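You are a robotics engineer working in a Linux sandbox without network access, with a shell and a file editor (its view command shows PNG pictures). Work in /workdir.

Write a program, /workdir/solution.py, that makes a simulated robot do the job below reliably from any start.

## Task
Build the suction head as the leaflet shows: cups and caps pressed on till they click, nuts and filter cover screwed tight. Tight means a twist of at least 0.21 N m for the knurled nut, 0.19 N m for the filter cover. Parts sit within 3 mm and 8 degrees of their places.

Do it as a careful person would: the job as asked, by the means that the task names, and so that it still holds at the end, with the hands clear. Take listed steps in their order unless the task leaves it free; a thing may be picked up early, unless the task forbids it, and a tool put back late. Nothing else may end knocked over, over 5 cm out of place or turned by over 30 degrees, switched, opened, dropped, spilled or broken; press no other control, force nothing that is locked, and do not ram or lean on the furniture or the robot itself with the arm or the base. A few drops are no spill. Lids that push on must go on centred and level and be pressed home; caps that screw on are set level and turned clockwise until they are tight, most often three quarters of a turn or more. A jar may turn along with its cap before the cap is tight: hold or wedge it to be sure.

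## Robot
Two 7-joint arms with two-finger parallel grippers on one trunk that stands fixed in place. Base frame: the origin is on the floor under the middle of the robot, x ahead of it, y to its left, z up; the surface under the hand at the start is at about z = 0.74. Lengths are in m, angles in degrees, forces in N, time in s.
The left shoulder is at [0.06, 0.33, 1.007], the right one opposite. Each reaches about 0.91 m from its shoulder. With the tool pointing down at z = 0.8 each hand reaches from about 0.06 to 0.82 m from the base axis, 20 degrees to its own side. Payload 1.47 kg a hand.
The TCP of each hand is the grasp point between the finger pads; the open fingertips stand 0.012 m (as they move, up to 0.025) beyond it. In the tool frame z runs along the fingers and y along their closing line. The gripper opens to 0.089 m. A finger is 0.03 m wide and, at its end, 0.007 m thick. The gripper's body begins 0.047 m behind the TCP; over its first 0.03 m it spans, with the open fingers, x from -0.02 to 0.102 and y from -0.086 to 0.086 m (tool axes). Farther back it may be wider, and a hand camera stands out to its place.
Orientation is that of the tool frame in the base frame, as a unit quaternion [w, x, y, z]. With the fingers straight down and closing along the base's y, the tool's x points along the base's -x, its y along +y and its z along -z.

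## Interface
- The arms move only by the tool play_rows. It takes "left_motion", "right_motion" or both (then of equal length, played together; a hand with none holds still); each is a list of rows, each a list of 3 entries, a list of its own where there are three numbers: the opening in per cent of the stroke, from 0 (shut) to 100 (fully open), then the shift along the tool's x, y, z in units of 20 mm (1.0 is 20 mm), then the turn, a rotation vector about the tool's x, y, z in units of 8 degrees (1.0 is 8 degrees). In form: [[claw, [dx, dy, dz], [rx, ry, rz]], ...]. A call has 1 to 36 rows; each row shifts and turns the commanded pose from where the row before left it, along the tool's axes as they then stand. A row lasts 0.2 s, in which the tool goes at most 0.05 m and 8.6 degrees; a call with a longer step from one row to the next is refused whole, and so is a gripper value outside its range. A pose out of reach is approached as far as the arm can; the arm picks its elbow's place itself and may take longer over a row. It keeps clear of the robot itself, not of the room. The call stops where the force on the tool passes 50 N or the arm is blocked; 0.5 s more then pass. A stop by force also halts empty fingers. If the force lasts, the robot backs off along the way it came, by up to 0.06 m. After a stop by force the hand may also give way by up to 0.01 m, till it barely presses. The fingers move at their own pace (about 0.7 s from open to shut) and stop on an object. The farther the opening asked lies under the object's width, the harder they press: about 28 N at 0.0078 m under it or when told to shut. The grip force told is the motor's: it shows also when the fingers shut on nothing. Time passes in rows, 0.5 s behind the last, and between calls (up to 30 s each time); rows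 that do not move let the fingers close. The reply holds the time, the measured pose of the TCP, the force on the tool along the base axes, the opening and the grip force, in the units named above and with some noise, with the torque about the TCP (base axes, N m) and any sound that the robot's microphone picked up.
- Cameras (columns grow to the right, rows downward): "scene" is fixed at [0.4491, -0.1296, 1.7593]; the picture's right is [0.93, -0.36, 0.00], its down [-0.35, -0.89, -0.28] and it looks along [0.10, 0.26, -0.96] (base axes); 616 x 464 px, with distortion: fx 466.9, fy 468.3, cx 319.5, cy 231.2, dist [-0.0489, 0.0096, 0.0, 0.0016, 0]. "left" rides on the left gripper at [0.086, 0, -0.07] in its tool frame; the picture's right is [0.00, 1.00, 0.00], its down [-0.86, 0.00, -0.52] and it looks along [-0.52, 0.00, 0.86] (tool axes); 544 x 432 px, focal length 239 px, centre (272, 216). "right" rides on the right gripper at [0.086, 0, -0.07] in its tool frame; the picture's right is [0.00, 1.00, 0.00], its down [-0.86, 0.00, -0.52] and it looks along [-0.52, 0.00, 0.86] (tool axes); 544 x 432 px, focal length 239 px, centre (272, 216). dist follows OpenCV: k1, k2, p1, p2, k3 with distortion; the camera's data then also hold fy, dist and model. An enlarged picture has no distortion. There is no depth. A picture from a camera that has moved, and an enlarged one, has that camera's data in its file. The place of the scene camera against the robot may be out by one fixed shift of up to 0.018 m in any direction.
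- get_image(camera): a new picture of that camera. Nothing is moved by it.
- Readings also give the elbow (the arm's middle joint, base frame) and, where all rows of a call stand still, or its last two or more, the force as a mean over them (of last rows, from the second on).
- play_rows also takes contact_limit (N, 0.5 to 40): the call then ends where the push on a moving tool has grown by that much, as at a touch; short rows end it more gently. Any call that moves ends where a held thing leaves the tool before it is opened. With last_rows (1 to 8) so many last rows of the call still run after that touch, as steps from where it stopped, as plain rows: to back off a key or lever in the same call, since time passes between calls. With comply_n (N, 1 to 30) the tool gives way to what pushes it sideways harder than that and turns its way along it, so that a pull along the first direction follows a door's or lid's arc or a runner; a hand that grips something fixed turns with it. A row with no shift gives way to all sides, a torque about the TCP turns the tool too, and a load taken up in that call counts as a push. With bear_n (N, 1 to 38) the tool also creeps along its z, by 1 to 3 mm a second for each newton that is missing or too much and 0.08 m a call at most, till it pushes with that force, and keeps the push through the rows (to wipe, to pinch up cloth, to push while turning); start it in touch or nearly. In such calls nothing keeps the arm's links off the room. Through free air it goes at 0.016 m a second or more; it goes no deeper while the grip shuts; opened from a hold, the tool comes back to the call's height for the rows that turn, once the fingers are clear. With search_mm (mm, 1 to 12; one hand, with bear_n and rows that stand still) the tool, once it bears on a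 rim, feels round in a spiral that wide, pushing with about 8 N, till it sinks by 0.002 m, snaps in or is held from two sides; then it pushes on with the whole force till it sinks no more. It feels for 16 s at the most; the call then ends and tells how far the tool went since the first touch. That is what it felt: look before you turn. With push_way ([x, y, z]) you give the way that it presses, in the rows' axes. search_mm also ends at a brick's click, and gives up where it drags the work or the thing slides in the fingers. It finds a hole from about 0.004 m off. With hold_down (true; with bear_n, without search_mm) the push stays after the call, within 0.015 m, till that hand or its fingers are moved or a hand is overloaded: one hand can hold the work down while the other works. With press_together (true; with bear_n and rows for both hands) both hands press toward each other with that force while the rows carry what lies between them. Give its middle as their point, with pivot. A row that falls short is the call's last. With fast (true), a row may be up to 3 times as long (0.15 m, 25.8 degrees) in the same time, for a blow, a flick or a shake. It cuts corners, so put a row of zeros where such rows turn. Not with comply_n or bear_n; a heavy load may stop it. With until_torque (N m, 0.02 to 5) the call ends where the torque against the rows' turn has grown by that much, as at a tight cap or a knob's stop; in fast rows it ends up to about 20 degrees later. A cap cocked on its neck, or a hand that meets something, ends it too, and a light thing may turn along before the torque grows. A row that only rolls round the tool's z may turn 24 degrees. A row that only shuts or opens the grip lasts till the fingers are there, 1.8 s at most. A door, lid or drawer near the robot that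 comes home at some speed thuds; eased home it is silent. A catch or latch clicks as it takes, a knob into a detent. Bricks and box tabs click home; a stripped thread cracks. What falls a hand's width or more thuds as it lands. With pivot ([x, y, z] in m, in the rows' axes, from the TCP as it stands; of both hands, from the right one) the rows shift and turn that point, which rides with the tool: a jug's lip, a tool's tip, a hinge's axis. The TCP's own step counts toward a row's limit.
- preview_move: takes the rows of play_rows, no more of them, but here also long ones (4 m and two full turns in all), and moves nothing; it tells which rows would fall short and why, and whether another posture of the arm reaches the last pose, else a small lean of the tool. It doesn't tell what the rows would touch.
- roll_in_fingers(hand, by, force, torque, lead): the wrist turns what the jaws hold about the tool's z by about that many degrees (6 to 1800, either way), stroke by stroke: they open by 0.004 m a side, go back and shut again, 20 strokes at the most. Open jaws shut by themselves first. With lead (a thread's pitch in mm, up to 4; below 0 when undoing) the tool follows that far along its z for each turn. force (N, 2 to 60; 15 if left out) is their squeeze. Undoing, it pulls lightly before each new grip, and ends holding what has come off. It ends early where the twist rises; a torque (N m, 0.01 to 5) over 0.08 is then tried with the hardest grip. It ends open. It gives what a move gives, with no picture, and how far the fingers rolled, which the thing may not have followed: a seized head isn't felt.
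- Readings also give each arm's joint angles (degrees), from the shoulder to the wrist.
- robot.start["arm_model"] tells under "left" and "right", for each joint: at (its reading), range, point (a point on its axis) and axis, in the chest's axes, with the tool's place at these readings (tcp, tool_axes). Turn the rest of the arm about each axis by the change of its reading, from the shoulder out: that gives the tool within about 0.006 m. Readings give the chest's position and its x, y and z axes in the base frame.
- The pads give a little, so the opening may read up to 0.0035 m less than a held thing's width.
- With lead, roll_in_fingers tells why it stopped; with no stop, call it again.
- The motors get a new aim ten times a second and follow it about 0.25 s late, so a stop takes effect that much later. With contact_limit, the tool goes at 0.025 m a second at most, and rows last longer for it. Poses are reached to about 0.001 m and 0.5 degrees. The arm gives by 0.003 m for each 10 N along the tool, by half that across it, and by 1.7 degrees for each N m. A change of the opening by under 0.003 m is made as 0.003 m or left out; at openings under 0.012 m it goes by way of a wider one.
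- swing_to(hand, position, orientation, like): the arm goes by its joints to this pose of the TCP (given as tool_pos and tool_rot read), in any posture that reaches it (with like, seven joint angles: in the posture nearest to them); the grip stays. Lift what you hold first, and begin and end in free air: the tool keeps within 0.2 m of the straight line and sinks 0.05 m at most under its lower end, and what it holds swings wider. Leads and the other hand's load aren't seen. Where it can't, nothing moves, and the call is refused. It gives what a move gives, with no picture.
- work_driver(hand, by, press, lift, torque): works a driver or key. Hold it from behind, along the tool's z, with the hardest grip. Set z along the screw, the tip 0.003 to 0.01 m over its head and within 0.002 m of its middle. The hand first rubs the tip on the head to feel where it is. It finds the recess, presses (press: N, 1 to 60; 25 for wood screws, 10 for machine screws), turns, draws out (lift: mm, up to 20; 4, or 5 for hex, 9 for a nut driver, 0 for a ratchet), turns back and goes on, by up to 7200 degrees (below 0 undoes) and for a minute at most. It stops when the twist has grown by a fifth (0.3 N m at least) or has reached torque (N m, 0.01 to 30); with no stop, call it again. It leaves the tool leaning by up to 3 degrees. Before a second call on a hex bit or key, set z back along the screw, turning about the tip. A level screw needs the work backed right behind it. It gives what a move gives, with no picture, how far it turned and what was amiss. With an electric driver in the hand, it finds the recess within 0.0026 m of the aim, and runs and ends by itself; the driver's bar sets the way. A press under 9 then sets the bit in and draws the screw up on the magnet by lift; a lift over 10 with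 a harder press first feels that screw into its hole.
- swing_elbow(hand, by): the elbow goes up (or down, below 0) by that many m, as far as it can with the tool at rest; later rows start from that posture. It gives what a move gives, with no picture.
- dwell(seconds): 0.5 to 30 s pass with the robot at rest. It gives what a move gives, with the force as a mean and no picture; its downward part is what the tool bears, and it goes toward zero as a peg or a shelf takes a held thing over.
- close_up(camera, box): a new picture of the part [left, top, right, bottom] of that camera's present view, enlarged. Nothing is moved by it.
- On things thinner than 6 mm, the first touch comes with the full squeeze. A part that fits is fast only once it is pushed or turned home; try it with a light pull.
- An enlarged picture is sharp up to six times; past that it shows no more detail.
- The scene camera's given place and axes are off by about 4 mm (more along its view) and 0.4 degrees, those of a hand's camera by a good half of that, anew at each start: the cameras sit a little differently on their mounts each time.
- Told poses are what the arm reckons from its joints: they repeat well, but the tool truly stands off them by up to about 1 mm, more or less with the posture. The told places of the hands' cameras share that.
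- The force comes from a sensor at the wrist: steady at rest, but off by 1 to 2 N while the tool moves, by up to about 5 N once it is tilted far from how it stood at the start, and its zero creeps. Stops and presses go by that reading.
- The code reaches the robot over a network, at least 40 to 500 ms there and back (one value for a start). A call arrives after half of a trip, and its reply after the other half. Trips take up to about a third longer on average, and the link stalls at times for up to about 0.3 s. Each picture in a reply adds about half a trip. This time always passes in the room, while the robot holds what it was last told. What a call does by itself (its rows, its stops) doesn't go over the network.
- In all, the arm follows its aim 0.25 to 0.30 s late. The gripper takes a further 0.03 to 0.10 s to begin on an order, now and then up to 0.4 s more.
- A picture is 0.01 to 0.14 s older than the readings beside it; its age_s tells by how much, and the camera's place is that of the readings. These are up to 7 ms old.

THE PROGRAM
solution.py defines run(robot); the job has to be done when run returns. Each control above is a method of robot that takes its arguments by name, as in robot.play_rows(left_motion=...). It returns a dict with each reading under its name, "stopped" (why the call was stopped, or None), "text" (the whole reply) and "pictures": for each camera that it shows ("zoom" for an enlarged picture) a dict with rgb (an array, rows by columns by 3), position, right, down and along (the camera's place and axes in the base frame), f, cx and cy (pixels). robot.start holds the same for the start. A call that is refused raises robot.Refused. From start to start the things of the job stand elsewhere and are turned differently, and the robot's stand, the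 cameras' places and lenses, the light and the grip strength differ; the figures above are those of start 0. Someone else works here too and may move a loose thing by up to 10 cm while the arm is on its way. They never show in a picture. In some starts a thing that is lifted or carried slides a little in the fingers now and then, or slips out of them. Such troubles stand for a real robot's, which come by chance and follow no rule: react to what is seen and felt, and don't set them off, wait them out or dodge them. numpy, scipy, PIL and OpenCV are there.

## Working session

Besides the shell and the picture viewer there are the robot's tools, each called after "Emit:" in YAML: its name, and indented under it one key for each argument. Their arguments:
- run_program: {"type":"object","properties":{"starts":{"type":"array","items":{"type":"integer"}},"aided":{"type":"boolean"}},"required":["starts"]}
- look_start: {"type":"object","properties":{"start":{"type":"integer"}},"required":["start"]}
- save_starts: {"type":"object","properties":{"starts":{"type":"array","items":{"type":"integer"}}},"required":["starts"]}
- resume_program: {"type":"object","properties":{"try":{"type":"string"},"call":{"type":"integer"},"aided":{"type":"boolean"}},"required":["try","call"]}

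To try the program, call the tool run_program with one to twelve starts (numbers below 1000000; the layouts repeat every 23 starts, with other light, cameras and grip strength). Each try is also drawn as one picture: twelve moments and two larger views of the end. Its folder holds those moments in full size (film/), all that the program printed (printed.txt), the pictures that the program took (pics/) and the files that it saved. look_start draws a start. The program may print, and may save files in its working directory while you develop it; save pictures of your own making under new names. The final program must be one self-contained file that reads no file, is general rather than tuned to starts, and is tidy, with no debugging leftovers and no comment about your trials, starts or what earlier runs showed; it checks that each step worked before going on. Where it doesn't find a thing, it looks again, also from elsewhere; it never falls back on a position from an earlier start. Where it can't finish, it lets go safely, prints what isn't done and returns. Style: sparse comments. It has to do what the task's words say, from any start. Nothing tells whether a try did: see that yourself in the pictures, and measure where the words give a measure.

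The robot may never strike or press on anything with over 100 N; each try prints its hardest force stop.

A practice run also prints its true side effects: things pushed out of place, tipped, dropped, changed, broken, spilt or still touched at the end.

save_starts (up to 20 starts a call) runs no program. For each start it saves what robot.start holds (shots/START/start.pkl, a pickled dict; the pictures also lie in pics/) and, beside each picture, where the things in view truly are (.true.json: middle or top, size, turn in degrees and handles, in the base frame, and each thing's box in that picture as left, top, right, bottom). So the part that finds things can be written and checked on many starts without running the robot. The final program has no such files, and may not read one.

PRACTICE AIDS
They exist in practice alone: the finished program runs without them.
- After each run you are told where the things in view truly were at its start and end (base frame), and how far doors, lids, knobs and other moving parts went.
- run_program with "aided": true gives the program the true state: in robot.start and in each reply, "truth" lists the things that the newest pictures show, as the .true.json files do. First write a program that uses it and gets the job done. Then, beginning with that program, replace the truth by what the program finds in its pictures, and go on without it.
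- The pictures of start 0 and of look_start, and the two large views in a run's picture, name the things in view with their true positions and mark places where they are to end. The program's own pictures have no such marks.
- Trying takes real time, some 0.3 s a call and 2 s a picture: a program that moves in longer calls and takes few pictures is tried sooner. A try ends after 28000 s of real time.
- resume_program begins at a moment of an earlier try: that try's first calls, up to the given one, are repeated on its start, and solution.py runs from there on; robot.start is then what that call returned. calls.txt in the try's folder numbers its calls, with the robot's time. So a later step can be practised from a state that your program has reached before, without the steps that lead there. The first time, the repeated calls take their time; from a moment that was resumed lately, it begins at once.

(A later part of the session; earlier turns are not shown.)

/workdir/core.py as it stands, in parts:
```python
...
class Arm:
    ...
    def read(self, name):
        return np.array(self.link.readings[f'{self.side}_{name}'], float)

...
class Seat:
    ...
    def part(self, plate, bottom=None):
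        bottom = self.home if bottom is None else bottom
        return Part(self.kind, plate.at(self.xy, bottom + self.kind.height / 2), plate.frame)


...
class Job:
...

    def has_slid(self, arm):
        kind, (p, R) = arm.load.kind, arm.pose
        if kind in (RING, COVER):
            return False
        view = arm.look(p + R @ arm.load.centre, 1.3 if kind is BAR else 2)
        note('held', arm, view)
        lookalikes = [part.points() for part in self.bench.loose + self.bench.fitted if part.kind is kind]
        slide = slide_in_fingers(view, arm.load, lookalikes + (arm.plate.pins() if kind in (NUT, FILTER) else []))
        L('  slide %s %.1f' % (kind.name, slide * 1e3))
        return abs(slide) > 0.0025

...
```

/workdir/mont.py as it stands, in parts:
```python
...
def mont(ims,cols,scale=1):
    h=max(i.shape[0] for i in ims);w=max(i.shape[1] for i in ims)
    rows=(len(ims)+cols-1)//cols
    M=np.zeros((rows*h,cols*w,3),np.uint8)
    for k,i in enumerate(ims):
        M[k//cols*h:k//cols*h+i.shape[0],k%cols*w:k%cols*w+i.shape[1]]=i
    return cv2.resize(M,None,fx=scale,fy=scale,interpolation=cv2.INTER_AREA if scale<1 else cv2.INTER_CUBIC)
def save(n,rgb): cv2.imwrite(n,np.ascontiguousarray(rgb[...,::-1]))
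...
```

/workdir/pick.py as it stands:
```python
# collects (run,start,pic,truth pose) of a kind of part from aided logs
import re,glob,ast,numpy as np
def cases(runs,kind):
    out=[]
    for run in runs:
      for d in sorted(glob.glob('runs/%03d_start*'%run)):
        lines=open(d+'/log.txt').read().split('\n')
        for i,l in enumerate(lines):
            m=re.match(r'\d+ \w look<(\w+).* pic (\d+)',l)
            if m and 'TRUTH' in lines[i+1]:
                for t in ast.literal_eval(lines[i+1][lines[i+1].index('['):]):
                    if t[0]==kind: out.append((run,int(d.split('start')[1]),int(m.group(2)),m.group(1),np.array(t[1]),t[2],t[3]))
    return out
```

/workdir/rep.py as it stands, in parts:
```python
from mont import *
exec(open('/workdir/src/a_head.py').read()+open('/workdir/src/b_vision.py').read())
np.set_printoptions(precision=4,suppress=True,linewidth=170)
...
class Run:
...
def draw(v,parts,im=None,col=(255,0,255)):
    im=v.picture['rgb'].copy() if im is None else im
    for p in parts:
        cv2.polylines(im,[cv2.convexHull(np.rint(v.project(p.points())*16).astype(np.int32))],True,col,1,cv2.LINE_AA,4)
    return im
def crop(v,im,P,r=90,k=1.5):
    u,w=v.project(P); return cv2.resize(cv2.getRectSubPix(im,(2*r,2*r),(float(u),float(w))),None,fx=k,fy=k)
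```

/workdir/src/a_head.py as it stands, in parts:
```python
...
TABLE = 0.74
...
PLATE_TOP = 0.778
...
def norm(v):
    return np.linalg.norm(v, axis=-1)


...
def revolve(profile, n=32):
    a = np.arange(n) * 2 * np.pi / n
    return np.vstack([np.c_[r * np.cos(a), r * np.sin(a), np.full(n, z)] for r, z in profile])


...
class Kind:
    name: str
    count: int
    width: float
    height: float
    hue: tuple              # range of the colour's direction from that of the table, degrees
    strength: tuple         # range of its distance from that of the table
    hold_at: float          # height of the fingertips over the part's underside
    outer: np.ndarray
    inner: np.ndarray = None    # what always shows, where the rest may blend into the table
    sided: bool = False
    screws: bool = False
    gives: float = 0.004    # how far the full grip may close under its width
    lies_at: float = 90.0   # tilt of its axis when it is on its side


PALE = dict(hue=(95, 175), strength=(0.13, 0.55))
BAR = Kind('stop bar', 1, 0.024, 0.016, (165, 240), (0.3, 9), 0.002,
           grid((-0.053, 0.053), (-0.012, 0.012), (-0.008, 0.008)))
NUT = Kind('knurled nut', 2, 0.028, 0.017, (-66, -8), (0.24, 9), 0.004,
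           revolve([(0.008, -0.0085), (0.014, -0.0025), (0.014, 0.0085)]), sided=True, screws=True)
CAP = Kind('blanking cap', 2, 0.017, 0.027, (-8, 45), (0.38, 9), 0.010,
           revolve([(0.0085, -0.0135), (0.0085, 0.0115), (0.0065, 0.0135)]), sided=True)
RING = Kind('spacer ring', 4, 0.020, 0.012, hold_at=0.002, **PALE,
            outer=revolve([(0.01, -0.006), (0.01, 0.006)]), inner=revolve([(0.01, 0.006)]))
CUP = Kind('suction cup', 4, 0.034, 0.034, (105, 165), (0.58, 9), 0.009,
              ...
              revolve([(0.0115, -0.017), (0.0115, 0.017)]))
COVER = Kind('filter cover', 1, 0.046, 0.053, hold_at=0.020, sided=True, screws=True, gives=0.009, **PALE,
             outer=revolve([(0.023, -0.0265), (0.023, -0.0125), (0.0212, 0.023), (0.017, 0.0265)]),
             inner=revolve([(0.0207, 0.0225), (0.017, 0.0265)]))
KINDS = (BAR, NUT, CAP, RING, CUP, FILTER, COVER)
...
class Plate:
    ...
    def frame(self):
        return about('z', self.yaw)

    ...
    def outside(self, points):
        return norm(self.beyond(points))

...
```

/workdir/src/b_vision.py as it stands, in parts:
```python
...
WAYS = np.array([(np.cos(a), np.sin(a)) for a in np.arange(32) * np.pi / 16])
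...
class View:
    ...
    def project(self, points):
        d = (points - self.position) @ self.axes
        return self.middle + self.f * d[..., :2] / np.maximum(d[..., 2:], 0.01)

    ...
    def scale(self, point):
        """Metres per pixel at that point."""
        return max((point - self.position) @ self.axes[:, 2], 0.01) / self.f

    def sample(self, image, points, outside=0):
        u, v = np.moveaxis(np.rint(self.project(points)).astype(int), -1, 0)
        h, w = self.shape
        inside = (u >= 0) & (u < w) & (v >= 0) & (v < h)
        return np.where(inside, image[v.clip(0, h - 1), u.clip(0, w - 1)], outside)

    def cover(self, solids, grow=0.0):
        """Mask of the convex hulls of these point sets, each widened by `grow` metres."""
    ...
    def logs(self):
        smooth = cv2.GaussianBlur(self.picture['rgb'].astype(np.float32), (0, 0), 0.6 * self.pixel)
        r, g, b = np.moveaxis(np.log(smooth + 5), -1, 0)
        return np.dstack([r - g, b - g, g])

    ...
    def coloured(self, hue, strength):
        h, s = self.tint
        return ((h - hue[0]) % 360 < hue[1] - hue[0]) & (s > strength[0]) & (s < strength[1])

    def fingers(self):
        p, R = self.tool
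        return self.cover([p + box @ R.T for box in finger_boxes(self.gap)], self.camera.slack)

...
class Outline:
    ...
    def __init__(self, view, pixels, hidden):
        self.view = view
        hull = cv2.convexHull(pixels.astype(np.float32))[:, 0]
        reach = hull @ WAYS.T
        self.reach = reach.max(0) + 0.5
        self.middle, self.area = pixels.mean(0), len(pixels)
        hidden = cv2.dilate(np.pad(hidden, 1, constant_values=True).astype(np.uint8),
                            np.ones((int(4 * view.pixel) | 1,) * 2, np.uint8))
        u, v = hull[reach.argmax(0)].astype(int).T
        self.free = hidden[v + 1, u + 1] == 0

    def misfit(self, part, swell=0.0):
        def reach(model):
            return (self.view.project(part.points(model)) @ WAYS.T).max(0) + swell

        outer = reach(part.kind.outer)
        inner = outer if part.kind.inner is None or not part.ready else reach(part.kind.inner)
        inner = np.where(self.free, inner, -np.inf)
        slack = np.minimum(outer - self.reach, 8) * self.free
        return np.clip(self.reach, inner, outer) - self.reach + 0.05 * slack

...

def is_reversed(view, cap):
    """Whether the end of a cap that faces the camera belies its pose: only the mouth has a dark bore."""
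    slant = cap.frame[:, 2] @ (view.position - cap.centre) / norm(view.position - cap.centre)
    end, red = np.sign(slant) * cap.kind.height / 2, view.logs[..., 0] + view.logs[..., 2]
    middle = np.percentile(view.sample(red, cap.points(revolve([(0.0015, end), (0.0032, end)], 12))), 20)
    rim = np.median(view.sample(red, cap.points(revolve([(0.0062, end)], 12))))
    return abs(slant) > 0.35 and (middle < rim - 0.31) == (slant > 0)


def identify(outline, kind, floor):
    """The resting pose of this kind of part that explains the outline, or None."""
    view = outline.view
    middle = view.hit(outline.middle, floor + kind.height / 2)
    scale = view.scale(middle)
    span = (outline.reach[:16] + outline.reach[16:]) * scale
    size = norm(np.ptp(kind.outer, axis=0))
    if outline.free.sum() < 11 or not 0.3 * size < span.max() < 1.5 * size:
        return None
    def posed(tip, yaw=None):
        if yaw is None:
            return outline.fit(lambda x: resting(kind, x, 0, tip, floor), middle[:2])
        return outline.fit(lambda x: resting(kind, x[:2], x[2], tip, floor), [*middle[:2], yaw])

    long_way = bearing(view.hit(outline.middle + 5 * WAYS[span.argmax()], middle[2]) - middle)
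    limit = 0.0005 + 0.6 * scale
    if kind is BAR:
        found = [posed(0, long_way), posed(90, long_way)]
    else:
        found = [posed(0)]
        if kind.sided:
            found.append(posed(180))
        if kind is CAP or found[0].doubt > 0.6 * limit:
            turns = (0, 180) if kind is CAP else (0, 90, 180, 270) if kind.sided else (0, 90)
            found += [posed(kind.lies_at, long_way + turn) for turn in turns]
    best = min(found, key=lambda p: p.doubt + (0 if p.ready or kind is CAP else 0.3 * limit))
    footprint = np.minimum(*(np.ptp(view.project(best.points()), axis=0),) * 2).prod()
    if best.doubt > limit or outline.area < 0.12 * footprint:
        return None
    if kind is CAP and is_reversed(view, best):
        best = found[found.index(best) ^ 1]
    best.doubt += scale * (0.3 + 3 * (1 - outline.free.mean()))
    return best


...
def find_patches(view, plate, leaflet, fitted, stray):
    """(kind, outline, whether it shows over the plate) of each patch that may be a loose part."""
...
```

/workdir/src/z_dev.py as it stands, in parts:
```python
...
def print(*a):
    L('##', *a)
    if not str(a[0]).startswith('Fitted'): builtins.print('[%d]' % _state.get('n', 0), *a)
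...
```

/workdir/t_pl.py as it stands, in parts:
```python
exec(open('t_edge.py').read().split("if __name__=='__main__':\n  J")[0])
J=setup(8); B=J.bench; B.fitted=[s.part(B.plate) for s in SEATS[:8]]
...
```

```bash
cd /workdir && cp -r src src_021 && python - <<'E'
p='src/a_head.py'; s=open(p).read()
s=s.replace("""    inner: np.ndarray = None    # what always shows, where the rest may blend into the table
""","""    body: np.ndarray = None     # what has the colour, if not all of it
    pale: bool = False      # its shaded half may blend into the table
""")
s=s.replace("PALE = dict(hue=(95, 175), strength=(0.13, 0.55))\n","PALE = dict(hue=(95, 175), strength=(0.13, 0.55))\nBRASS = dict(hue=(-120, -60), strength=(0.22, 9))\nCOLLAR = revolve([(0.008, -0.0085), (0.008, -0.0025)])\nKNURL = revolve([(0.014, -0.0025), (0.014, 0.0085)])\n")
s=s.replace("""           revolve([(0.008, -0.0085), (0.014, -0.0025), (0.014, 0.0085)]), sided=True, screws=True)""","""           np.vstack([COLLAR, KNURL]), KNURL, sided=True, screws=True)""")
s=s.replace("""RING = Kind('spacer ring', 4, 0.020, 0.012, hold_at=0.002, **PALE,
            outer=revolve([(0.01, -0.006), (0.01, 0.006)]), inner=revolve([(0.01, 0.006)]))""","""RING = Kind('spacer ring', 4, 0.020, 0.012, hold_at=0.002, pale=True, **PALE,
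            outer=revolve([(0.01, -0.006), (0.01, 0.006)]))""")
s=s.replace("""COVER = Kind('filter cover', 1, 0.046, 0.053, hold_at=0.020, sided=True, screws=True, gives=0.009, **PALE,
             outer=revolve([(0.023, -0.0265), (0.023, -0.0125), (0.0212, 0.023), (0.017, 0.0265)]),
             inner=revolve([(0.0207, 0.0225), (0.017, 0.0265)]))""","""COVER = Kind('filter cover', 1, 0.046, 0.053, hold_at=0.020, pale=True, sided=True, screws=True, gives=0.009, **PALE,
             outer=revolve([(0.023, -0.0265), (0.023, -0.0125), (0.0209, 0.0227), (0.017, 0.0265)]))""")
open(p,'w').write(s)
p='src/b_vision.py'; s=open(p).read()
old=s[s.index("    def misfit(self, part, swell=0.0):"):s.index("        inner = np.where(self.free, inner, -np.inf)")]
s=s.replace(old,'''    def misfit(self, part, swell=0.0):
        points = part.points(part.kind.body)
        reach = self.view.project(points) @ WAYS.T + swell
        outer = reach.max(0)
        inner = reach[points[:, 2] > part.centre[2] - 0.001].max(0) if part.kind.pale else outer
''')
s=s.replace("""        self.view = view
        hull =""","""        self.view, self.hidden = view, hidden
        hull =""")
old=s[s.index("def is_reversed(view, cap):"):s.index("def identify(")]
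s=s.replace(old,'''def is_belied(outline, part):
    """Whether the inside of the outline speaks against this pose of the part."""
    view = outline.view
    slant = part.frame[:, 2] @ (view.position - part.centre) / norm(view.position - part.centre)
    end = np.sign(slant) * part.kind.height / 2

    def on_end(*radii):
        return part.points(revolve([(radius, end) for radius in radii], 16))

    if part.kind is CAP and abs(slant) > 0.35:      # only its mouth has a dark bore
        red = view.logs[..., 0] + view.logs[..., 2]
        bore, rim = np.percentile(view.sample(red, on_end(0.0015, 0.0032)), 20), np.median(view.sample(red, on_end(0.0062)))
        return (bore < rim - 0.31) == (slant > 0)
    if part.kind is NUT:                            # its brass collar shows, unless the knurl hides it
        knurl, collar = view.cover([part.points(KNURL)]), view.cover([part.points(COLLAR)])
        wrong = view.coloured(**BRASS) ^ (collar if slant < 0 else collar & ~knurl)
        return wrong[knurl | collar].mean() > 0.14
    if part.kind is RING and not part.lying:        # its top is evenly lit
        points = on_end(0.0078)
        light = view.sample(view.logs[..., 2], points)[~view.sample(outline.hidden, points, True)]
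        return len(light) > 4 and np.ptp(np.percentile(light, (15, 90))) > 0.65
    return False


''')
s=s.replace("""        if kind is CAP or found[0].doubt > 0.6 * limit:
            turns = (0, 180) if kind is CAP else (0, 90, 180, 270) if kind.sided else (0, 90)
            found += [posed(kind.lies_at, long_way + turn) for turn in turns]
    best = min(found, key=lambda p: p.doubt + (0 if p.ready or kind is CAP else 0.3 * limit))
""","""        if kind is CAP or found[0].doubt > 0.6 * limit or is_belied(outline, found[0]):
            turns = (0, 180) if kind is CAP else (0, 90, 180, 270) if kind.sided else (0, 45, 90, 135)
            found += [posed(kind.lies_at, long_way + turn) for turn in turns]
    found = [part for part in found if part.doubt < limit and not is_belied(outline, part)]
    if not found:
        return None
    best = min(found, key=lambda p: p.doubt + (0 if p.ready or kind is CAP else 0.3 * limit))
""")
s=s.replace("""    if best.doubt > limit or outline.area < 0.12 * footprint:
        return None
    if kind is CAP and is_reversed(view, best):
        best = found[found.index(best) ^ 1]
""","""    if outline.area < 0.12 * footprint:
        return None
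""")
open(p,'w').write(s)
E
cat > t_all.py <<'E'
# checks identification against the truth in aided runs: t_all.py kind run...
from rep import *
from pick import cases
import sys,collections
def shown(R,v,kd,P):
    best=None
    for kind,o,over in find_patches(v,R.plate[v.side],R.leaflet,[],kd):
        if kind is kd and np.linalg.norm(o.middle-v.project(P))*v.scale(P)<0.5*kd.width:
            ps=[p for p in (identify(o,kd,f) for f in [TABLE]*int(not over)+[PLATE_TOP]) if p and not(p.astray and R.plate[v.side].outside(p.centre))]
            if ps: return min(ps,key=lambda p:p.doubt),o
            best=None,o
    return best or (None,None)
if __name__=='__main__':
    name=sys.argv[1]; kd=next(k for k in KINDS if k.name.endswith(name)); RR={}; cnt=collections.Counter(); bad=[]; per=collections.Counter()
    for run,st,n,who,P,yaw,tilt in cases(map(int,sys.argv[2:]),name):
        if who in('has_slid','is_on') or P[2]>PLATE_TOP+0.03 or (tilt<5 and PLATE_TOP+kd.height/2+0.003<P[2]): continue
        R=RR.get((run,st)) or Run(run,st); RR[run,st]=R; v=R.view(n); uv=v.project(P); r=0.6*kd.width/v.scale(P)
        if not(r<uv[0]<v.shape[1]-r and r<uv[1]<v.shape[0]-r) or v.scale(P)>0.0014 or v.sample(v.fingers(),P): continue
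        near=v.scale(P)<0.0006; key=(st,tuple(P.round(2)),near); per[key]+=1
        if per[key]>5: continue
        p,o=shown(R,v,kd,P); t=p and np.degrees(np.arccos(p.frame[2,2].clip(-1,1)))
        res='none' if p is None else 'ok' if (abs(t-tilt)<20 or not kd.sided and abs(180-t-tilt)<20) and np.linalg.norm(p.centre-P)<(0.003 if near else 0.008) else 'WRONG'
        cnt[int(round(tilt/30)*30),'plate' if P[2]>0.775 else 'table','near' if near else 'far',res]+=1
        if res!='ok' and (near or res=='WRONG'):
            im=draw(v,[p] if p else []); a=cv2.resize(crop(v,im,P,int(0.9*max(kd.width,kd.height,0.03)/v.scale(P)),1),(190,190)); cv2.putText(a,'%d:%d t%d %s'%(st,n,tilt,'-' if p is None else int(t)),(3,14),0,.5,(255,255,0)); bad.append(a)
    for k in sorted(cnt): print(k,cnt[k])
    if bad: save('view/bad.png',mont(bad[:24],8))
E
python t_all.py nut 21; cp view/bad.png view/bad_nut.png; python t_all.py ring 21
```

```text
(0, 'table', 'far', 'ok') 2
(0, 'table', 'near', 'ok') 5
(60, 'table', 'far', 'WRONG') 1
(60, 'table', 'far', 'none') 1
(90, 'table', 'far', 'ok') 3
(90, 'table', 'near', 'ok') 8
(180, 'plate', 'far', 'none') 5
(180, 'plate', 'far', 'ok') 1
(180, 'plate', 'near', 'WRONG') 2
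(180, 'table', 'far', 'ok') 3
(180, 'table', 'near', 'ok') 4
(0, 'plate', 'far', 'WRONG') 2
(0, 'plate', 'far', 'ok') 3
(0, 'table', 'far', 'none') 1
(0, 'table', 'far', 'ok') 6
(0, 'table', 'near', 'ok') 5
(90, 'table', 'far', 'ok') 2
(90, 'table', 'near', 'ok') 10
```

```bash
cd /workdir && ls && wc -l src/*.py && cat mk.sh && cat src/a_head.py
```

```text
ba0.py
bias.py
cal4.pkl
cal8.pkl
col.py
core.py
covfit.py
dbg.py
drops.py
e1.py
e2.py
e3.py
e4.py
e5.py
e6.py
geo0.py
h_drop.py
held.py
lg.sh
lg2.sh
lib0.py
m0.txt
m1.txt
mk.sh
mock.py
mont.py
only_survey.py
ov.py
pick.py
pics
plates.pkl
plates.py
prof.py
recal.py
rep.py
runs
shots
show_held.py
sol_013.py
solution.py
src
src_012
src_013
src_019
src_021
start0
t1.py
t2.py
t3.py
t4.py
t5.py
t6.py
t7.py
t8.py
t_all.py
t_cap.py
t_cap2.py
t_cap3.py
t_edge.py
t_nut.py
t_pl.py
t_rel.py
t_ring.py
t_ring2.py
t_share.py
t_vis.py
truth.py
view
  218 src/a_head.py
  355 src/b_vision.py
  211 src/c_arm.py
  336 src/d_plan.py
  489 src/e_job.py
   53 src/z_dev.py
 1662 total
cd /workdir; cat src/a_head.py src/b_vision.py src/c_arm.py src/d_plan.py src/e_job.py > core.py
if [ "$1" = final ]; then grep -vE '^\s*(note|L)\(' core.py > solution.py; else cat core.py src/z_dev.py $1 > solution.py; fi; python -c "import ast;ast.parse(open('solution.py').read())"
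"""Builds the suction head: stop bar, nuts, caps, spacer rings, cups, air filter, filter cover."""
import itertools
from dataclasses import dataclass, replace
from functools import cached_property, lru_cache

import cv2
import numpy as np
from scipy import ndimage
from scipy.optimize import least_squares
from scipy.spatial.transform import Rotation

TABLE = 0.74
UP = np.array([0.0, 0.0, 1.0])
STROKE = 0.0888
FINGERTIP = 0.025
CAMERA = np.array([0.086, 0.0, -0.07])
CAMERA_AXES = np.array([[0, -0.8557, -0.5175], [1, 0, 0], [0, -0.5175, 0.8557]])

# The manifold plate, measured from the middle of its six nipples; heights are in the base frame.
NIPPLES = np.array([(x, y) for y in (0, 0.06, -0.06) for x in (0.03, -0.03)])
STUDS = np.array([(0.034, 0.12), (-0.034, 0.12)])
PIN = np.array([0.0, -0.14])
PLATE_LOW, PLATE_HIGH = np.array([-0.054, -0.1875]), np.array([0.054, 0.139])
PLATE_TOP = 0.778
NIPPLE_TIP = 0.8055
PIN_TIP = 0.809


class Retry(Exception):
    """A step went wrong in a way that a fresh look and another go may mend."""


class GiveUp(Exception):
    """The job cannot be finished."""


def about(axis, degrees):
    return Rotation.from_euler(axis, degrees, degrees=True).as_matrix()


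@lru_cache(maxsize=4096)
def facing(yaw, lean=0):
    """Tool pointing down, camera on the -x side at yaw 0; a positive lean raises the camera."""
    return about('z', yaw) @ np.diag([-1.0, 1, -1]) @ about('y', lean)


def bearing(v):
    return float(np.degrees(np.arctan2(v[1], v[0])))


def angle_between(a, b):
    return float(np.degrees(np.arccos(np.clip((np.trace(a.T @ b) - 1) / 2, -1, 1))))


def norm(v):
    return np.linalg.norm(v, axis=-1)


def grid(*axes):
    return np.array(list(itertools.product(*axes)), float)


def revolve(profile, n=32):
    a = np.arange(n) * 2 * np.pi / n
    return np.vstack([np.c_[r * np.cos(a), r * np.sin(a), np.full(n, z)] for r, z in profile])


@dataclass(eq=False)
class Kind:
    name: str
    count: int
    width: float
    height: float
    hue: tuple              # range of the colour's direction from that of the table, degrees
    strength: tuple         # range of its distance from that of the table
    hold_at: float          # height of the fingertips over the part's underside
    outer: np.ndarray
    body: np.ndarray = None     # what has the colour, if not all of it
    pale: bool = False      # its shaded half may blend into the table
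    sided: bool = False
    screws: bool = False
    gives: float = 0.004    # how far the full grip may close under its width
    lies_at: float = 90.0   # tilt of its axis when it is on its side


PALE = dict(hue=(95, 175), strength=(0.13, 0.55))
BRASS = dict(hue=(-120, -60), strength=(0.22, 9))
COLLAR = revolve([(0.008, -0.0085), (0.008, -0.0025)])
KNURL = revolve([(0.014, -0.0025), (0.014, 0.0085)])
BAR = Kind('stop bar', 1, 0.024, 0.016, (165, 240), (0.3, 9), 0.002,
           grid((-0.053, 0.053), (-0.012, 0.012), (-0.008, 0.008)))
NUT = Kind('knurled nut', 2, 0.028, 0.017, (-66, -8), (0.24, 9), 0.004,
           np.vstack([COLLAR, KNURL]), KNURL, sided=True, screws=True)
CAP = Kind('blanking cap', 2, 0.017, 0.027, (-8, 45), (0.38, 9), 0.010,
           revolve([(0.0085, -0.0135), (0.0085, 0.0115), (0.0065, 0.0135)]), sided=True)
RING = Kind('spacer ring', 4, 0.020, 0.012, hold_at=0.002, pale=True, **PALE,
            outer=revolve([(0.01, -0.006), (0.01, 0.006)]))
CUP = Kind('suction cup', 4, 0.034, 0.034, (105, 165), (0.58, 9), 0.009,
           revolve([(0.009, -0.017), (0.0144, -0.0017), (0.017, 0.017)]), sided=True, gives=0.022, lies_at=80)
FILTER = Kind('air filter', 1, 0.023, 0.034, (-120, -66), (0.35, 9), 0.015,
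              revolve([(0.0115, -0.017), (0.0115, 0.017)]))
COVER = Kind('filter cover', 1, 0.046, 0.053, hold_at=0.020, pale=True, sided=True, screws=True, gives=0.009, **PALE,
             outer=revolve([(0.023, -0.0265), (0.023, -0.0125), (0.0209, 0.0227), (0.017, 0.0265)]))
KINDS = (BAR, NUT, CAP, RING, CUP, FILTER, COVER)


@dataclass(eq=False)
class Part:
    kind: Kind
    centre: np.ndarray
    frame: np.ndarray       # z along the part's axis, x along the bar
    doubt: float = 0.0
    propped: bool = False   # leaning on something

    def points(self, model=None):
        return self.centre + (self.kind.outer if model is None else model) @ self.frame.T

    def moved(self, p, R):
        return replace(self, centre=p + R @ self.centre, frame=R @ self.frame)

    def seen_from(self, p, R):
        return self.moved(-R.T @ p, R.T)

    @property
    def lying(self):
        return abs(self.frame[2, 2]) < 0.7

    @property
    def ready(self):
        return not self.lying and (self.frame[2, 2] > 0 or not self.kind.sided)

    @property
    def astray(self):
        return self.propped or self.bottom > TABLE + 0.01

    @property
    def bottom(self):
        return self.points()[:, 2].min()

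    def posts(self):
        """Upright cylinders (x, y, radius, top) that cover the part."""
        top, r = self.points()[:, 2].max(), self.kind.width / 2
        if self.kind is BAR:
            line, r = np.outer(np.linspace(-0.046, 0.046, 9), self.frame[:, 0]), r + 0.0015
        elif self.lying:
            line = np.outer(np.array([-1, 0, 1]) * max(self.kind.height / 2 - r / 2, 0), self.frame[:, 2])
            r += 0.001
        else:
            line = np.zeros((1, 3))
        return [(x, y, r, top) for x, y, _ in self.centre + line]


def resting(kind, xy, yaw, tip, floor):
    """A part on a level surface, tipped over by that many degrees."""
    frame = about('z', yaw) @ about('x' if kind is BAR else 'y', tip)
    return Part(kind, np.array([xy[0], xy[1], floor - (kind.outer @ frame[2]).min()]), frame)


@dataclass
class Plate:
    xy: np.ndarray
    yaw: float

    @cached_property
    def frame(self):
        return about('z', self.yaw)

    def at(self, local, z):
        xy = self.xy + np.asarray(local) @ self.frame[:2, :2].T
        return np.concatenate([xy, np.full(xy.shape[:-1] + (1,), z)], axis=-1)

    def beyond(self, points):
        """Level way from the plate's edge out to the points."""
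        local = (points[..., :2] - self.xy) @ self.frame[:2, :2]
        return (local - local.clip(PLATE_LOW, PLATE_HIGH)) @ self.frame[:, :2].T

    def outside(self, points):
        return norm(self.beyond(points))

    def face(self, inset=0.0):
        return self.at(grid(*zip(PLATE_LOW + inset, PLATE_HIGH - inset)), PLATE_TOP)

    def block(self):
        return np.vstack([self.face(), self.face() - 0.015 * UP])

    def boss(self):
        return self.at(PIN, 0) + revolve([(0.018, PLATE_TOP), (0.018, 0.787)])

    def foot(self):
        corners = grid((-0.018, 0.018), PLATE_LOW[1] + np.array([-0.004, 0.03]))
        return np.vstack([self.at(corners, TABLE), self.at(corners, 0.76)])

    def pins(self):
        shape = revolve([(0.0105, PLATE_TOP), (0.0105, 0.784), (0.005, PIN_TIP)], 8)
        return [self.at(xy, 0) + shape for xy in (*NIPPLES, *STUDS, PIN)]


@dataclass
class Leaflet:
    ends: np.ndarray        # of its lower edge, right to left

    @cached_property
    def axes(self):
        along = (self.ends[1] - self.ends[0]) / norm(self.ends[1] - self.ends[0])
        return along, np.cross(along, UP)

    def distance(self, points):
        along, back = self.axes
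        d = points - self.ends[0]
        side = np.maximum(-d @ along, (points - self.ends[1]) @ along)
        front = d[:, 2] * np.sin(np.radians(25)) - d @ back * np.cos(np.radians(25))
        return np.hypot(np.maximum(side, 0), np.maximum(front, 0))

    def sheet(self):
        return np.vstack([self.ends, self.ends + 0.12 * self.axes[1] + 0.17 * UP,
                          self.ends + 0.2 * self.axes[1]])
```

```bash
cd /workdir && cat src/b_vision.py
```

```text
# ---------------------------------------------------------------- seeing

WAYS = np.array([(np.cos(a), np.sin(a)) for a in np.arange(32) * np.pi / 16])


def finger_boxes(gap):
    tip = FINGERTIP - 0.013 * (max(gap - 0.025, 0) / 0.064) ** 2
    y = gap / 2
    for s in (-1, 1):
        yield grid((-0.015, 0.015), (s * y, s * (y + 0.007)), (tip - 0.014, tip))
        yield grid((-0.015, 0.015), (s * y, s * (y + 0.0135)), (tip - 0.04, tip - 0.014))
        yield np.vstack([grid((-0.02, 0.02), (s * y, s * (y + 0.022)), (tip - 0.034,)),
                         grid((-0.02, 0.02), (0, s * (y + 0.05)), (-0.05,))])


class Camera:
    """A hand camera: the error of its mount and the colour that the table has in it."""

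    def __init__(self):
        self.mount = np.zeros(6)
        self.slack = 0.006
        self.wood = None


class View:
    def __init__(self, picture, camera, tool, gap):
        self.picture, self.camera, self.tool, self.gap = picture, camera, tool, gap
        self.f = float(picture['f'])
        self.middle = np.array([picture['cx'], picture['cy']]) - 0.5
        self.shape = picture['rgb'].shape[:2]
        self.pixel = max(1.0, self.f / 400)
        self.remount(camera.mount)

    def remount(self, mount):
        """Places the camera by the tool's pose, so that what is seen and where the hand goes agree."""
        p, R = self.tool
        self.position = p + R @ (CAMERA + mount[3:])
        self.axes = R @ CAMERA_AXES @ Rotation.from_rotvec(mount[:3]).as_matrix()

    def project(self, points):
        d = (points - self.position) @ self.axes
        return self.middle + self.f * d[..., :2] / np.maximum(d[..., 2:], 0.01)

    def hit(self, uv, z):
        d = ((uv - self.middle) / self.f) @ self.axes[:, :2].T + self.axes[:, 2]
        return self.position + d * (z - self.position[2]) / np.minimum(d[..., 2:], -0.01)

    def scale(self, point):
        """Metres per pixel at that point."""
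        return max((point - self.position) @ self.axes[:, 2], 0.01) / self.f

    def sample(self, image, points, outside=0):
        u, v = np.moveaxis(np.rint(self.project(points)).astype(int), -1, 0)
        h, w = self.shape
        inside = (u >= 0) & (u < w) & (v >= 0) & (v < h)
        return np.where(inside, image[v.clip(0, h - 1), u.clip(0, w - 1)], outside)

    def cover(self, solids, grow=0.0):
        """Mask of the convex hulls of these point sets, each widened by `grow` metres."""
        mask = np.zeros(self.shape, np.uint8)
        for points in solids:
            hull = cv2.convexHull(np.rint(self.project(points).clip(-9000, 9000)).astype(np.int32))
            cv2.fillConvexPoly(mask, hull, 1)
            width = int(2 * grow / self.scale(points.mean(0)))
            if width:
                cv2.polylines(mask, [hull], True, 1, min(width, 250))
        return mask > 0

    @cached_property
    def logs(self):
        smooth = cv2.GaussianBlur(self.picture['rgb'].astype(np.float32), (0, 0), 0.6 * self.pixel)
        r, g, b = np.moveaxis(np.log(smooth + 5), -1, 0)
        return np.dstack([r - g, b - g, g])

    def table_colour(self):
        return np.median(self.logs[~self.fingers()], axis=0)

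    @cached_property
    def tint(self):
        d = self.logs - self.camera.wood
        return np.degrees(np.arctan2(d[..., 1], d[..., 0])), np.hypot(d[..., 0], d[..., 1])

    def coloured(self, hue, strength):
        h, s = self.tint
        return ((h - hue[0]) % 360 < hue[1] - hue[0]) & (s > strength[0]) & (s < strength[1])

    def fingers(self):
        p, R = self.tool
        return self.cover([p + box @ R.T for box in finger_boxes(self.gap)], self.camera.slack)

    def blobs(self, mask, least):
        """Pixel coordinates of each patch of at least that area, largest first."""
        size = int(2 * self.pixel)
        mask = cv2.morphologyEx(mask.astype(np.uint8), cv2.MORPH_OPEN, np.ones((size | 1,) * 2, np.uint8)) \
            if self.pixel > 1 else mask.astype(np.uint8)
        n, labels, stats, _ = cv2.connectedComponentsWithStats(mask)
        order = sorted((i for i in range(1, n) if stats[i, 4] >= least), key=lambda i: -stats[i, 4])
        return [np.argwhere(labels == i)[:, ::-1].astype(float) for i in order]


class Outline:
    """How far a patch reaches in each direction, and where that is its own edge, not a hidden one."""

    def __init__(self, view, pixels, hidden):
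        self.view, self.hidden = view, hidden
        hull = cv2.convexHull(pixels.astype(np.float32))[:, 0]
        reach = hull @ WAYS.T
        self.reach = reach.max(0) + 0.5
        self.middle, self.area = pixels.mean(0), len(pixels)
        hidden = cv2.dilate(np.pad(hidden, 1, constant_values=True).astype(np.uint8),
                            np.ones((int(4 * view.pixel) | 1,) * 2, np.uint8))
        u, v = hull[reach.argmax(0)].astype(int).T
        self.free = hidden[v + 1, u + 1] == 0

    def misfit(self, part, swell=0.0):
        points = part.points(part.kind.body)
        reach = self.view.project(points) @ WAYS.T + swell
        outer = reach.max(0)
        inner = reach[points[:, 2] > part.centre[2] - 0.001].max(0) if part.kind.pale else outer
        inner = np.where(self.free, inner, -np.inf)
        slack = np.minimum(outer - self.reach, 8) * self.free
        return np.clip(self.reach, inner, outer) - self.reach + 0.05 * slack

    def fit(self, make, start):
        """The best part from make(parameters); its doubt is the misfit that is left, in metres."""
        blur = self.view.pixel

        def residuals(x):
            return np.append(self.misfit(make(x[:-1]), x[-1]), 1.5 * x[-1])

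        x = least_squares(residuals, np.append(start, 0.0), loss='soft_l1', f_scale=blur, x_scale='jac',
                          max_nfev=25, ftol=1e-3).x
        part = make(x[:-1])
        part.doubt = np.sqrt((residuals(x) ** 2).sum() / max(self.free.sum(), 1)) * self.view.scale(part.centre)
        return part


def is_belied(outline, part):
    """Whether the inside of the outline speaks against this pose of the part."""
    view = outline.view
    slant = part.frame[:, 2] @ (view.position - part.centre) / norm(view.position - part.centre)
    end = np.sign(slant) * part.kind.height / 2

    def on_end(*radii):
        return part.points(revolve([(radius, end) for radius in radii], 16))

    if part.kind is CAP and abs(slant) > 0.35:      # only its mouth has a dark bore
        red = view.logs[..., 0] + view.logs[..., 2]
        bore, rim = np.percentile(view.sample(red, on_end(0.0015, 0.0032)), 20), np.median(view.sample(red, on_end(0.0062)))
        return (bore < rim - 0.31) == (slant > 0)
    if part.kind is NUT:                            # its brass collar shows, unless the knurl hides it
        knurl, collar = view.cover([part.points(KNURL)]), view.cover([part.points(COLLAR)])
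        wrong = view.coloured(**BRASS) ^ (collar if slant < 0 else collar & ~knurl)
        return wrong[knurl | collar].mean() > 0.14
    if part.kind is RING and not part.lying:        # its top is evenly lit
        points = on_end(0.0078)
        light = view.sample(view.logs[..., 2], points)[~view.sample(outline.hidden, points, True)]
        return len(light) > 4 and np.ptp(np.percentile(light, (15, 90))) > 0.65
    return False


def identify(outline, kind, floor):
    """The resting pose of this kind of part that explains the outline, or None."""
    view = outline.view
    middle = view.hit(outline.middle, floor + kind.height / 2)
    scale = view.scale(middle)
    span = (outline.reach[:16] + outline.reach[16:]) * scale
    size = norm(np.ptp(kind.outer, axis=0))
    if outline.free.sum() < 11 or not 0.3 * size < span.max() < 1.5 * size:
        return None

    def posed(tip, yaw=None):
        if yaw is None:
            return outline.fit(lambda x: resting(kind, x, 0, tip, floor), middle[:2])
        return outline.fit(lambda x: resting(kind, x[:2], x[2], tip, floor), [*middle[:2], yaw])

    long_way = bearing(view.hit(outline.middle + 5 * WAYS[span.argmax()], middle[2]) - middle)
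    limit = 0.0005 + 0.6 * scale
    if kind is BAR:
        found = [posed(0, long_way), posed(90, long_way)]
    else:
        found = [posed(0)]
        if kind.sided:
            found.append(posed(180))
        if kind is CAP or found[0].doubt > 0.6 * limit or is_belied(outline, found[0]):
            turns = (0, 180) if kind is CAP else (0, 90, 180, 270) if kind.sided else (0, 45, 90, 135)
            found += [posed(kind.lies_at, long_way + turn) for turn in turns]
    found = [part for part in found if part.doubt < limit and not is_belied(outline, part)]
    if not found:
        return None
    best = min(found, key=lambda p: p.doubt + (0 if p.ready or kind is CAP else 0.3 * limit))
    footprint = np.minimum(*(np.ptp(view.project(best.points()), axis=0),) * 2).prod()
    if outline.area < 0.12 * footprint:
        return None
    best.doubt += scale * (0.3 + 3 * (1 - outline.free.mean()))
    return best


def find_plate(views):
    """A first guess at the plate from its brass nipples and its longer end."""
    spots = []
    for view in views:
        for pixels in view.blobs(view.coloured((-120, -50), (0.3, 9)) & ~view.fingers(), 12):
            point = view.hit(pixels.mean(0), PLATE_TOP + 0.01)
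            if len(pixels) * view.scale(point) ** 2 < 0.0008:
                spots.append(point[:2])
    spots = np.array(spots).reshape(-1, 2)
    marks = np.vstack([NIPPLES, PIN])
    ends = grid((-0.04, -0.02, 0.02, 0.04), (-0.172, -0.16, 0.16, 0.172))
    metal = [view.coloured(**PALE) & ~view.fingers() for view in views]
    best, most = None, 5.0
    for a, b in itertools.permutations(spots, 2):
        if abs(norm(b - a) - 0.12) > 0.012:
            continue
        yaw = bearing(b - a) - 90
        for side in (0.03, -0.03):
            plate = Plate((a + b) / 2 + side * about('z', yaw)[:2, 0], yaw)
            off = norm(plate.at(marks, 0)[:, None, :2] - spots).min(1)
            shows = np.any([v.sample(m, plate.at(ends, PLATE_TOP)) for v, m in zip(views, metal)], axis=0)
            score = np.clip(1.2 - off / 0.015, 0, 1).sum() - 3 * np.mean(shows * np.sign(ends[:, 1]))
            if score > most:
                best, most = plate, score
    return best


def find_bores(view, plate):
    """(nipple number, pixel) of each dark bore that shows inside its brass rim."""
    brass = view.coloured((-120, -45), (0.22, 9))
    tips = plate.at(NIPPLES, NIPPLE_TIP)
    found = []
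    for pixels in view.blobs(ndimage.binary_fill_holes(brass) & ~brass, 12):
        point = view.hit(pixels.mean(0), NIPPLE_TIP)
        across = 2 * np.sqrt(len(pixels) / np.pi) * view.scale(point)
        spread = np.linalg.eigvalsh(np.cov(pixels.T))
        compact = len(pixels) / (4 * np.pi * np.sqrt(spread.prod()) + 1e-9)
        i = norm(tips - point).argmin()
        if norm(tips[i] - point) < 0.016 and 0.003 < across < 0.006 and compact > 0.93 and spread[0] > 0.3 * spread[1]:
            found.append((i, pixels.mean(0)))
    return found


def calibrate(sightings, plate):
    """Camera mount, plate and typical error in pixels from (view, bores) taken all round the plate."""
    def residuals(x):
        tips = Plate(x[6:8], x[8]).at(NIPPLES, NIPPLE_TIP)
        out = []
        for view, bores in sightings:
            view.remount(x[:6])
            out += [view.project(tips[i]) - uv for i, uv in bores]
        return np.concatenate(out + [x[:3] / 0.004 * 0.3, x[3:6] / 0.003 * 0.3])

    best = least_squares(residuals, [0] * 6 + [*plate.xy, plate.yaw], loss='soft_l1', f_scale=0.5, x_scale='jac')
    return best.x[:6], Plate(best.x[6:8], best.x[8]), np.median(np.abs(best.fun[:-6]))


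def find_leaflet(views, plate):
    """The longest straight edge of paper behind the plate."""
    xs, ys = np.arange(plate.xy[0] + 0.12, 1.15, 0.002), np.arange(-0.6, 0.6, 0.005)
    points = grid(ys, xs, (TABLE,))[:, [1, 0, 2]].reshape(len(ys), len(xs), 3)
    edge = []
    for view in views:
        bright = view.logs[..., 2] > view.camera.wood[2] - 0.5
        paper = view.sample(view.coloured((90, 180), (0.08, 0.45)) & bright & ~view.fingers(), points)
        paper = ndimage.binary_opening(paper, np.ones((3, 3)))
        edge += [points[i, row.argmax()] for i, row in enumerate(paper) if row.any() and not row[0]]
    edge = np.array(edge).reshape(-1, 3)
    best = edge[:0]
    for slope in np.arange(-0.4, 0.4, 0.01):
        offset = edge[:, 0] - slope * edge[:, 1]
        near = np.abs(offset[:, None] - offset) < 0.004
        if len(edge) and near.sum(1).max() > len(best):
            best = edge[near[near.sum(1).argmax()]]
    if len(best) < 30:
        return None
    line = np.polyfit(best[:, 1], best[:, 0], 1)
    ends = np.percentile(best[:, 1], (1, 99)) + (-0.012, 0.012)
    return Leaflet(np.c_[np.polyval(line, ends) - 0.002, ends, [TABLE] * 2])


def relief(view, region):
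    """What stands out by its edges from a smooth surface."""
    slope = ndimage.gaussian_gradient_magnitude(view.logs[..., 2], 0.7 * view.pixel) * view.pixel
    edges = ndimage.binary_closing((slope > 0.04) & region, iterations=2)
    return ndimage.binary_erosion(ndimage.binary_fill_holes(edges), iterations=2)


def find_patches(view, plate, leaflet, fitted, stray):
    """(kind, outline, whether it shows over the plate) of each patch that may be a loose part."""
    slack = view.camera.slack
    known = view.fingers() | view.cover([part.points() for part in fitted], slack + 0.001)
    block = view.cover([plate.block(), plate.foot()], slack)
    face = view.cover([plate.face(0.002)])
    paper = view.cover([leaflet.sheet()] if leaflet else [], slack)
    pins = view.cover(plate.pins(), slack)
    size, least = int(3 * view.pixel) | 1, 20 * view.pixel ** 2
    colours = {kind: ndimage.binary_opening(view.coloured(kind.hue, kind.strength), np.ones((size, size)))
               for kind in (BAR, NUT, CAP, CUP, FILTER)}
    for kind in KINDS:
        others = np.any([mask for k, mask in colours.items() if k is not kind], axis=0)
        barred = known | pins if kind in (NUT, FILTER) else known
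        if kind not in colours:
            barred = known | pins | ndimage.binary_dilation(others, iterations=size)
            if kind is stray:
                bare = face & ~barred & ~view.cover([plate.boss()], slack)
                for pixels in view.blobs(relief(view, bare), 3 * least)[:8]:
                    yield kind, Outline(view, pixels, ~bare), True
            barred = barred | block | paper
        for pixels in view.blobs(view.coloured(kind.hue, kind.strength) & ~barred, least)[:25]:
            u, v = pixels.astype(int).T
            over = face[v, u].mean() > 0.1
            yield kind, Outline(view, pixels, barred | others | pins | (block & ~over)), over


def fit_freely(outlines, kind, guess):
    """The pose of a part, however it leans, from its outlines in several views; or None."""
    def make(x):
        return Part(kind, x[:3], Rotation.from_rotvec(x[3:]).as_matrix(), propped=True)

    def residuals(x):
        return np.concatenate([outline.misfit(make(x)) for outline in outlines])

    turns = (Rotation.from_euler('xyz', (25, 15, 10), degrees=True) * Rotation.create_group('T')).as_rotvec()
    best = min((least_squares(residuals, [*guess, *turn], loss='soft_l1', x_scale=[0.01] * 3 + [1] * 3, max_nfev=40)
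                for turn in turns), key=lambda fit: fit.cost)
    part = make(best.x)
    part.doubt = np.sqrt((best.fun ** 2).sum() / sum(outline.free.sum() for outline in outlines)) \
        * outlines[-1].view.scale(part.centre)
    return part if part.doubt < 0.0012 and TABLE - 0.004 < part.bottom < 0.83 else None


def slide_in_fingers(view, load, lookalikes):
    """How far a held part shows off its place between the fingers, in metres."""
    p, R = view.tool
    hidden = view.fingers() | view.cover(lookalikes, 0.002) | ~view.cover([load.moved(p, R).points()], 0.012)
    patches = view.blobs(view.coloured(load.kind.hue, load.kind.strength) & ~hidden, 200)
    if not patches:
        return 0.0
    squashed = R * (1, min(1, (view.gap + 0.002) / load.kind.width), 1)
    part = Outline(view, patches[0], hidden).fit(lambda x: load.moved(p + x[0] * R[:, 0], squashed), [0.0])
    return (part.seen_from(p, R).centre - load.centre)[0]


def share_seen(view, part):
    """The share of a part's near side that has the part's colour."""
    kind = part.kind
    if kind is BAR:
        points = part.points(grid((-0.047, -0.02, 0, 0.02, 0.047), (-0.008, 0, 0.008), (0.008,)))
    else:
        across = np.linspace(-1, 1, 5) * (0.002 if kind is RING else 0.25 * kind.width)
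        heights = (-0.022, -0.019, -0.016) if kind is COVER else kind.height * np.array([0.1, 0.25, 0.4])
        near = about('z', bearing(view.position - part.centre))
        points = part.centre + grid(((0.48 if kind is COVER else 0.36) * kind.width,), across, heights) @ near.T
    dark = view.logs[..., 2] < view.camera.wood[2] - 0.8
    return view.sample(dark if kind is COVER else view.coloured(kind.hue, kind.strength), points).mean()
```

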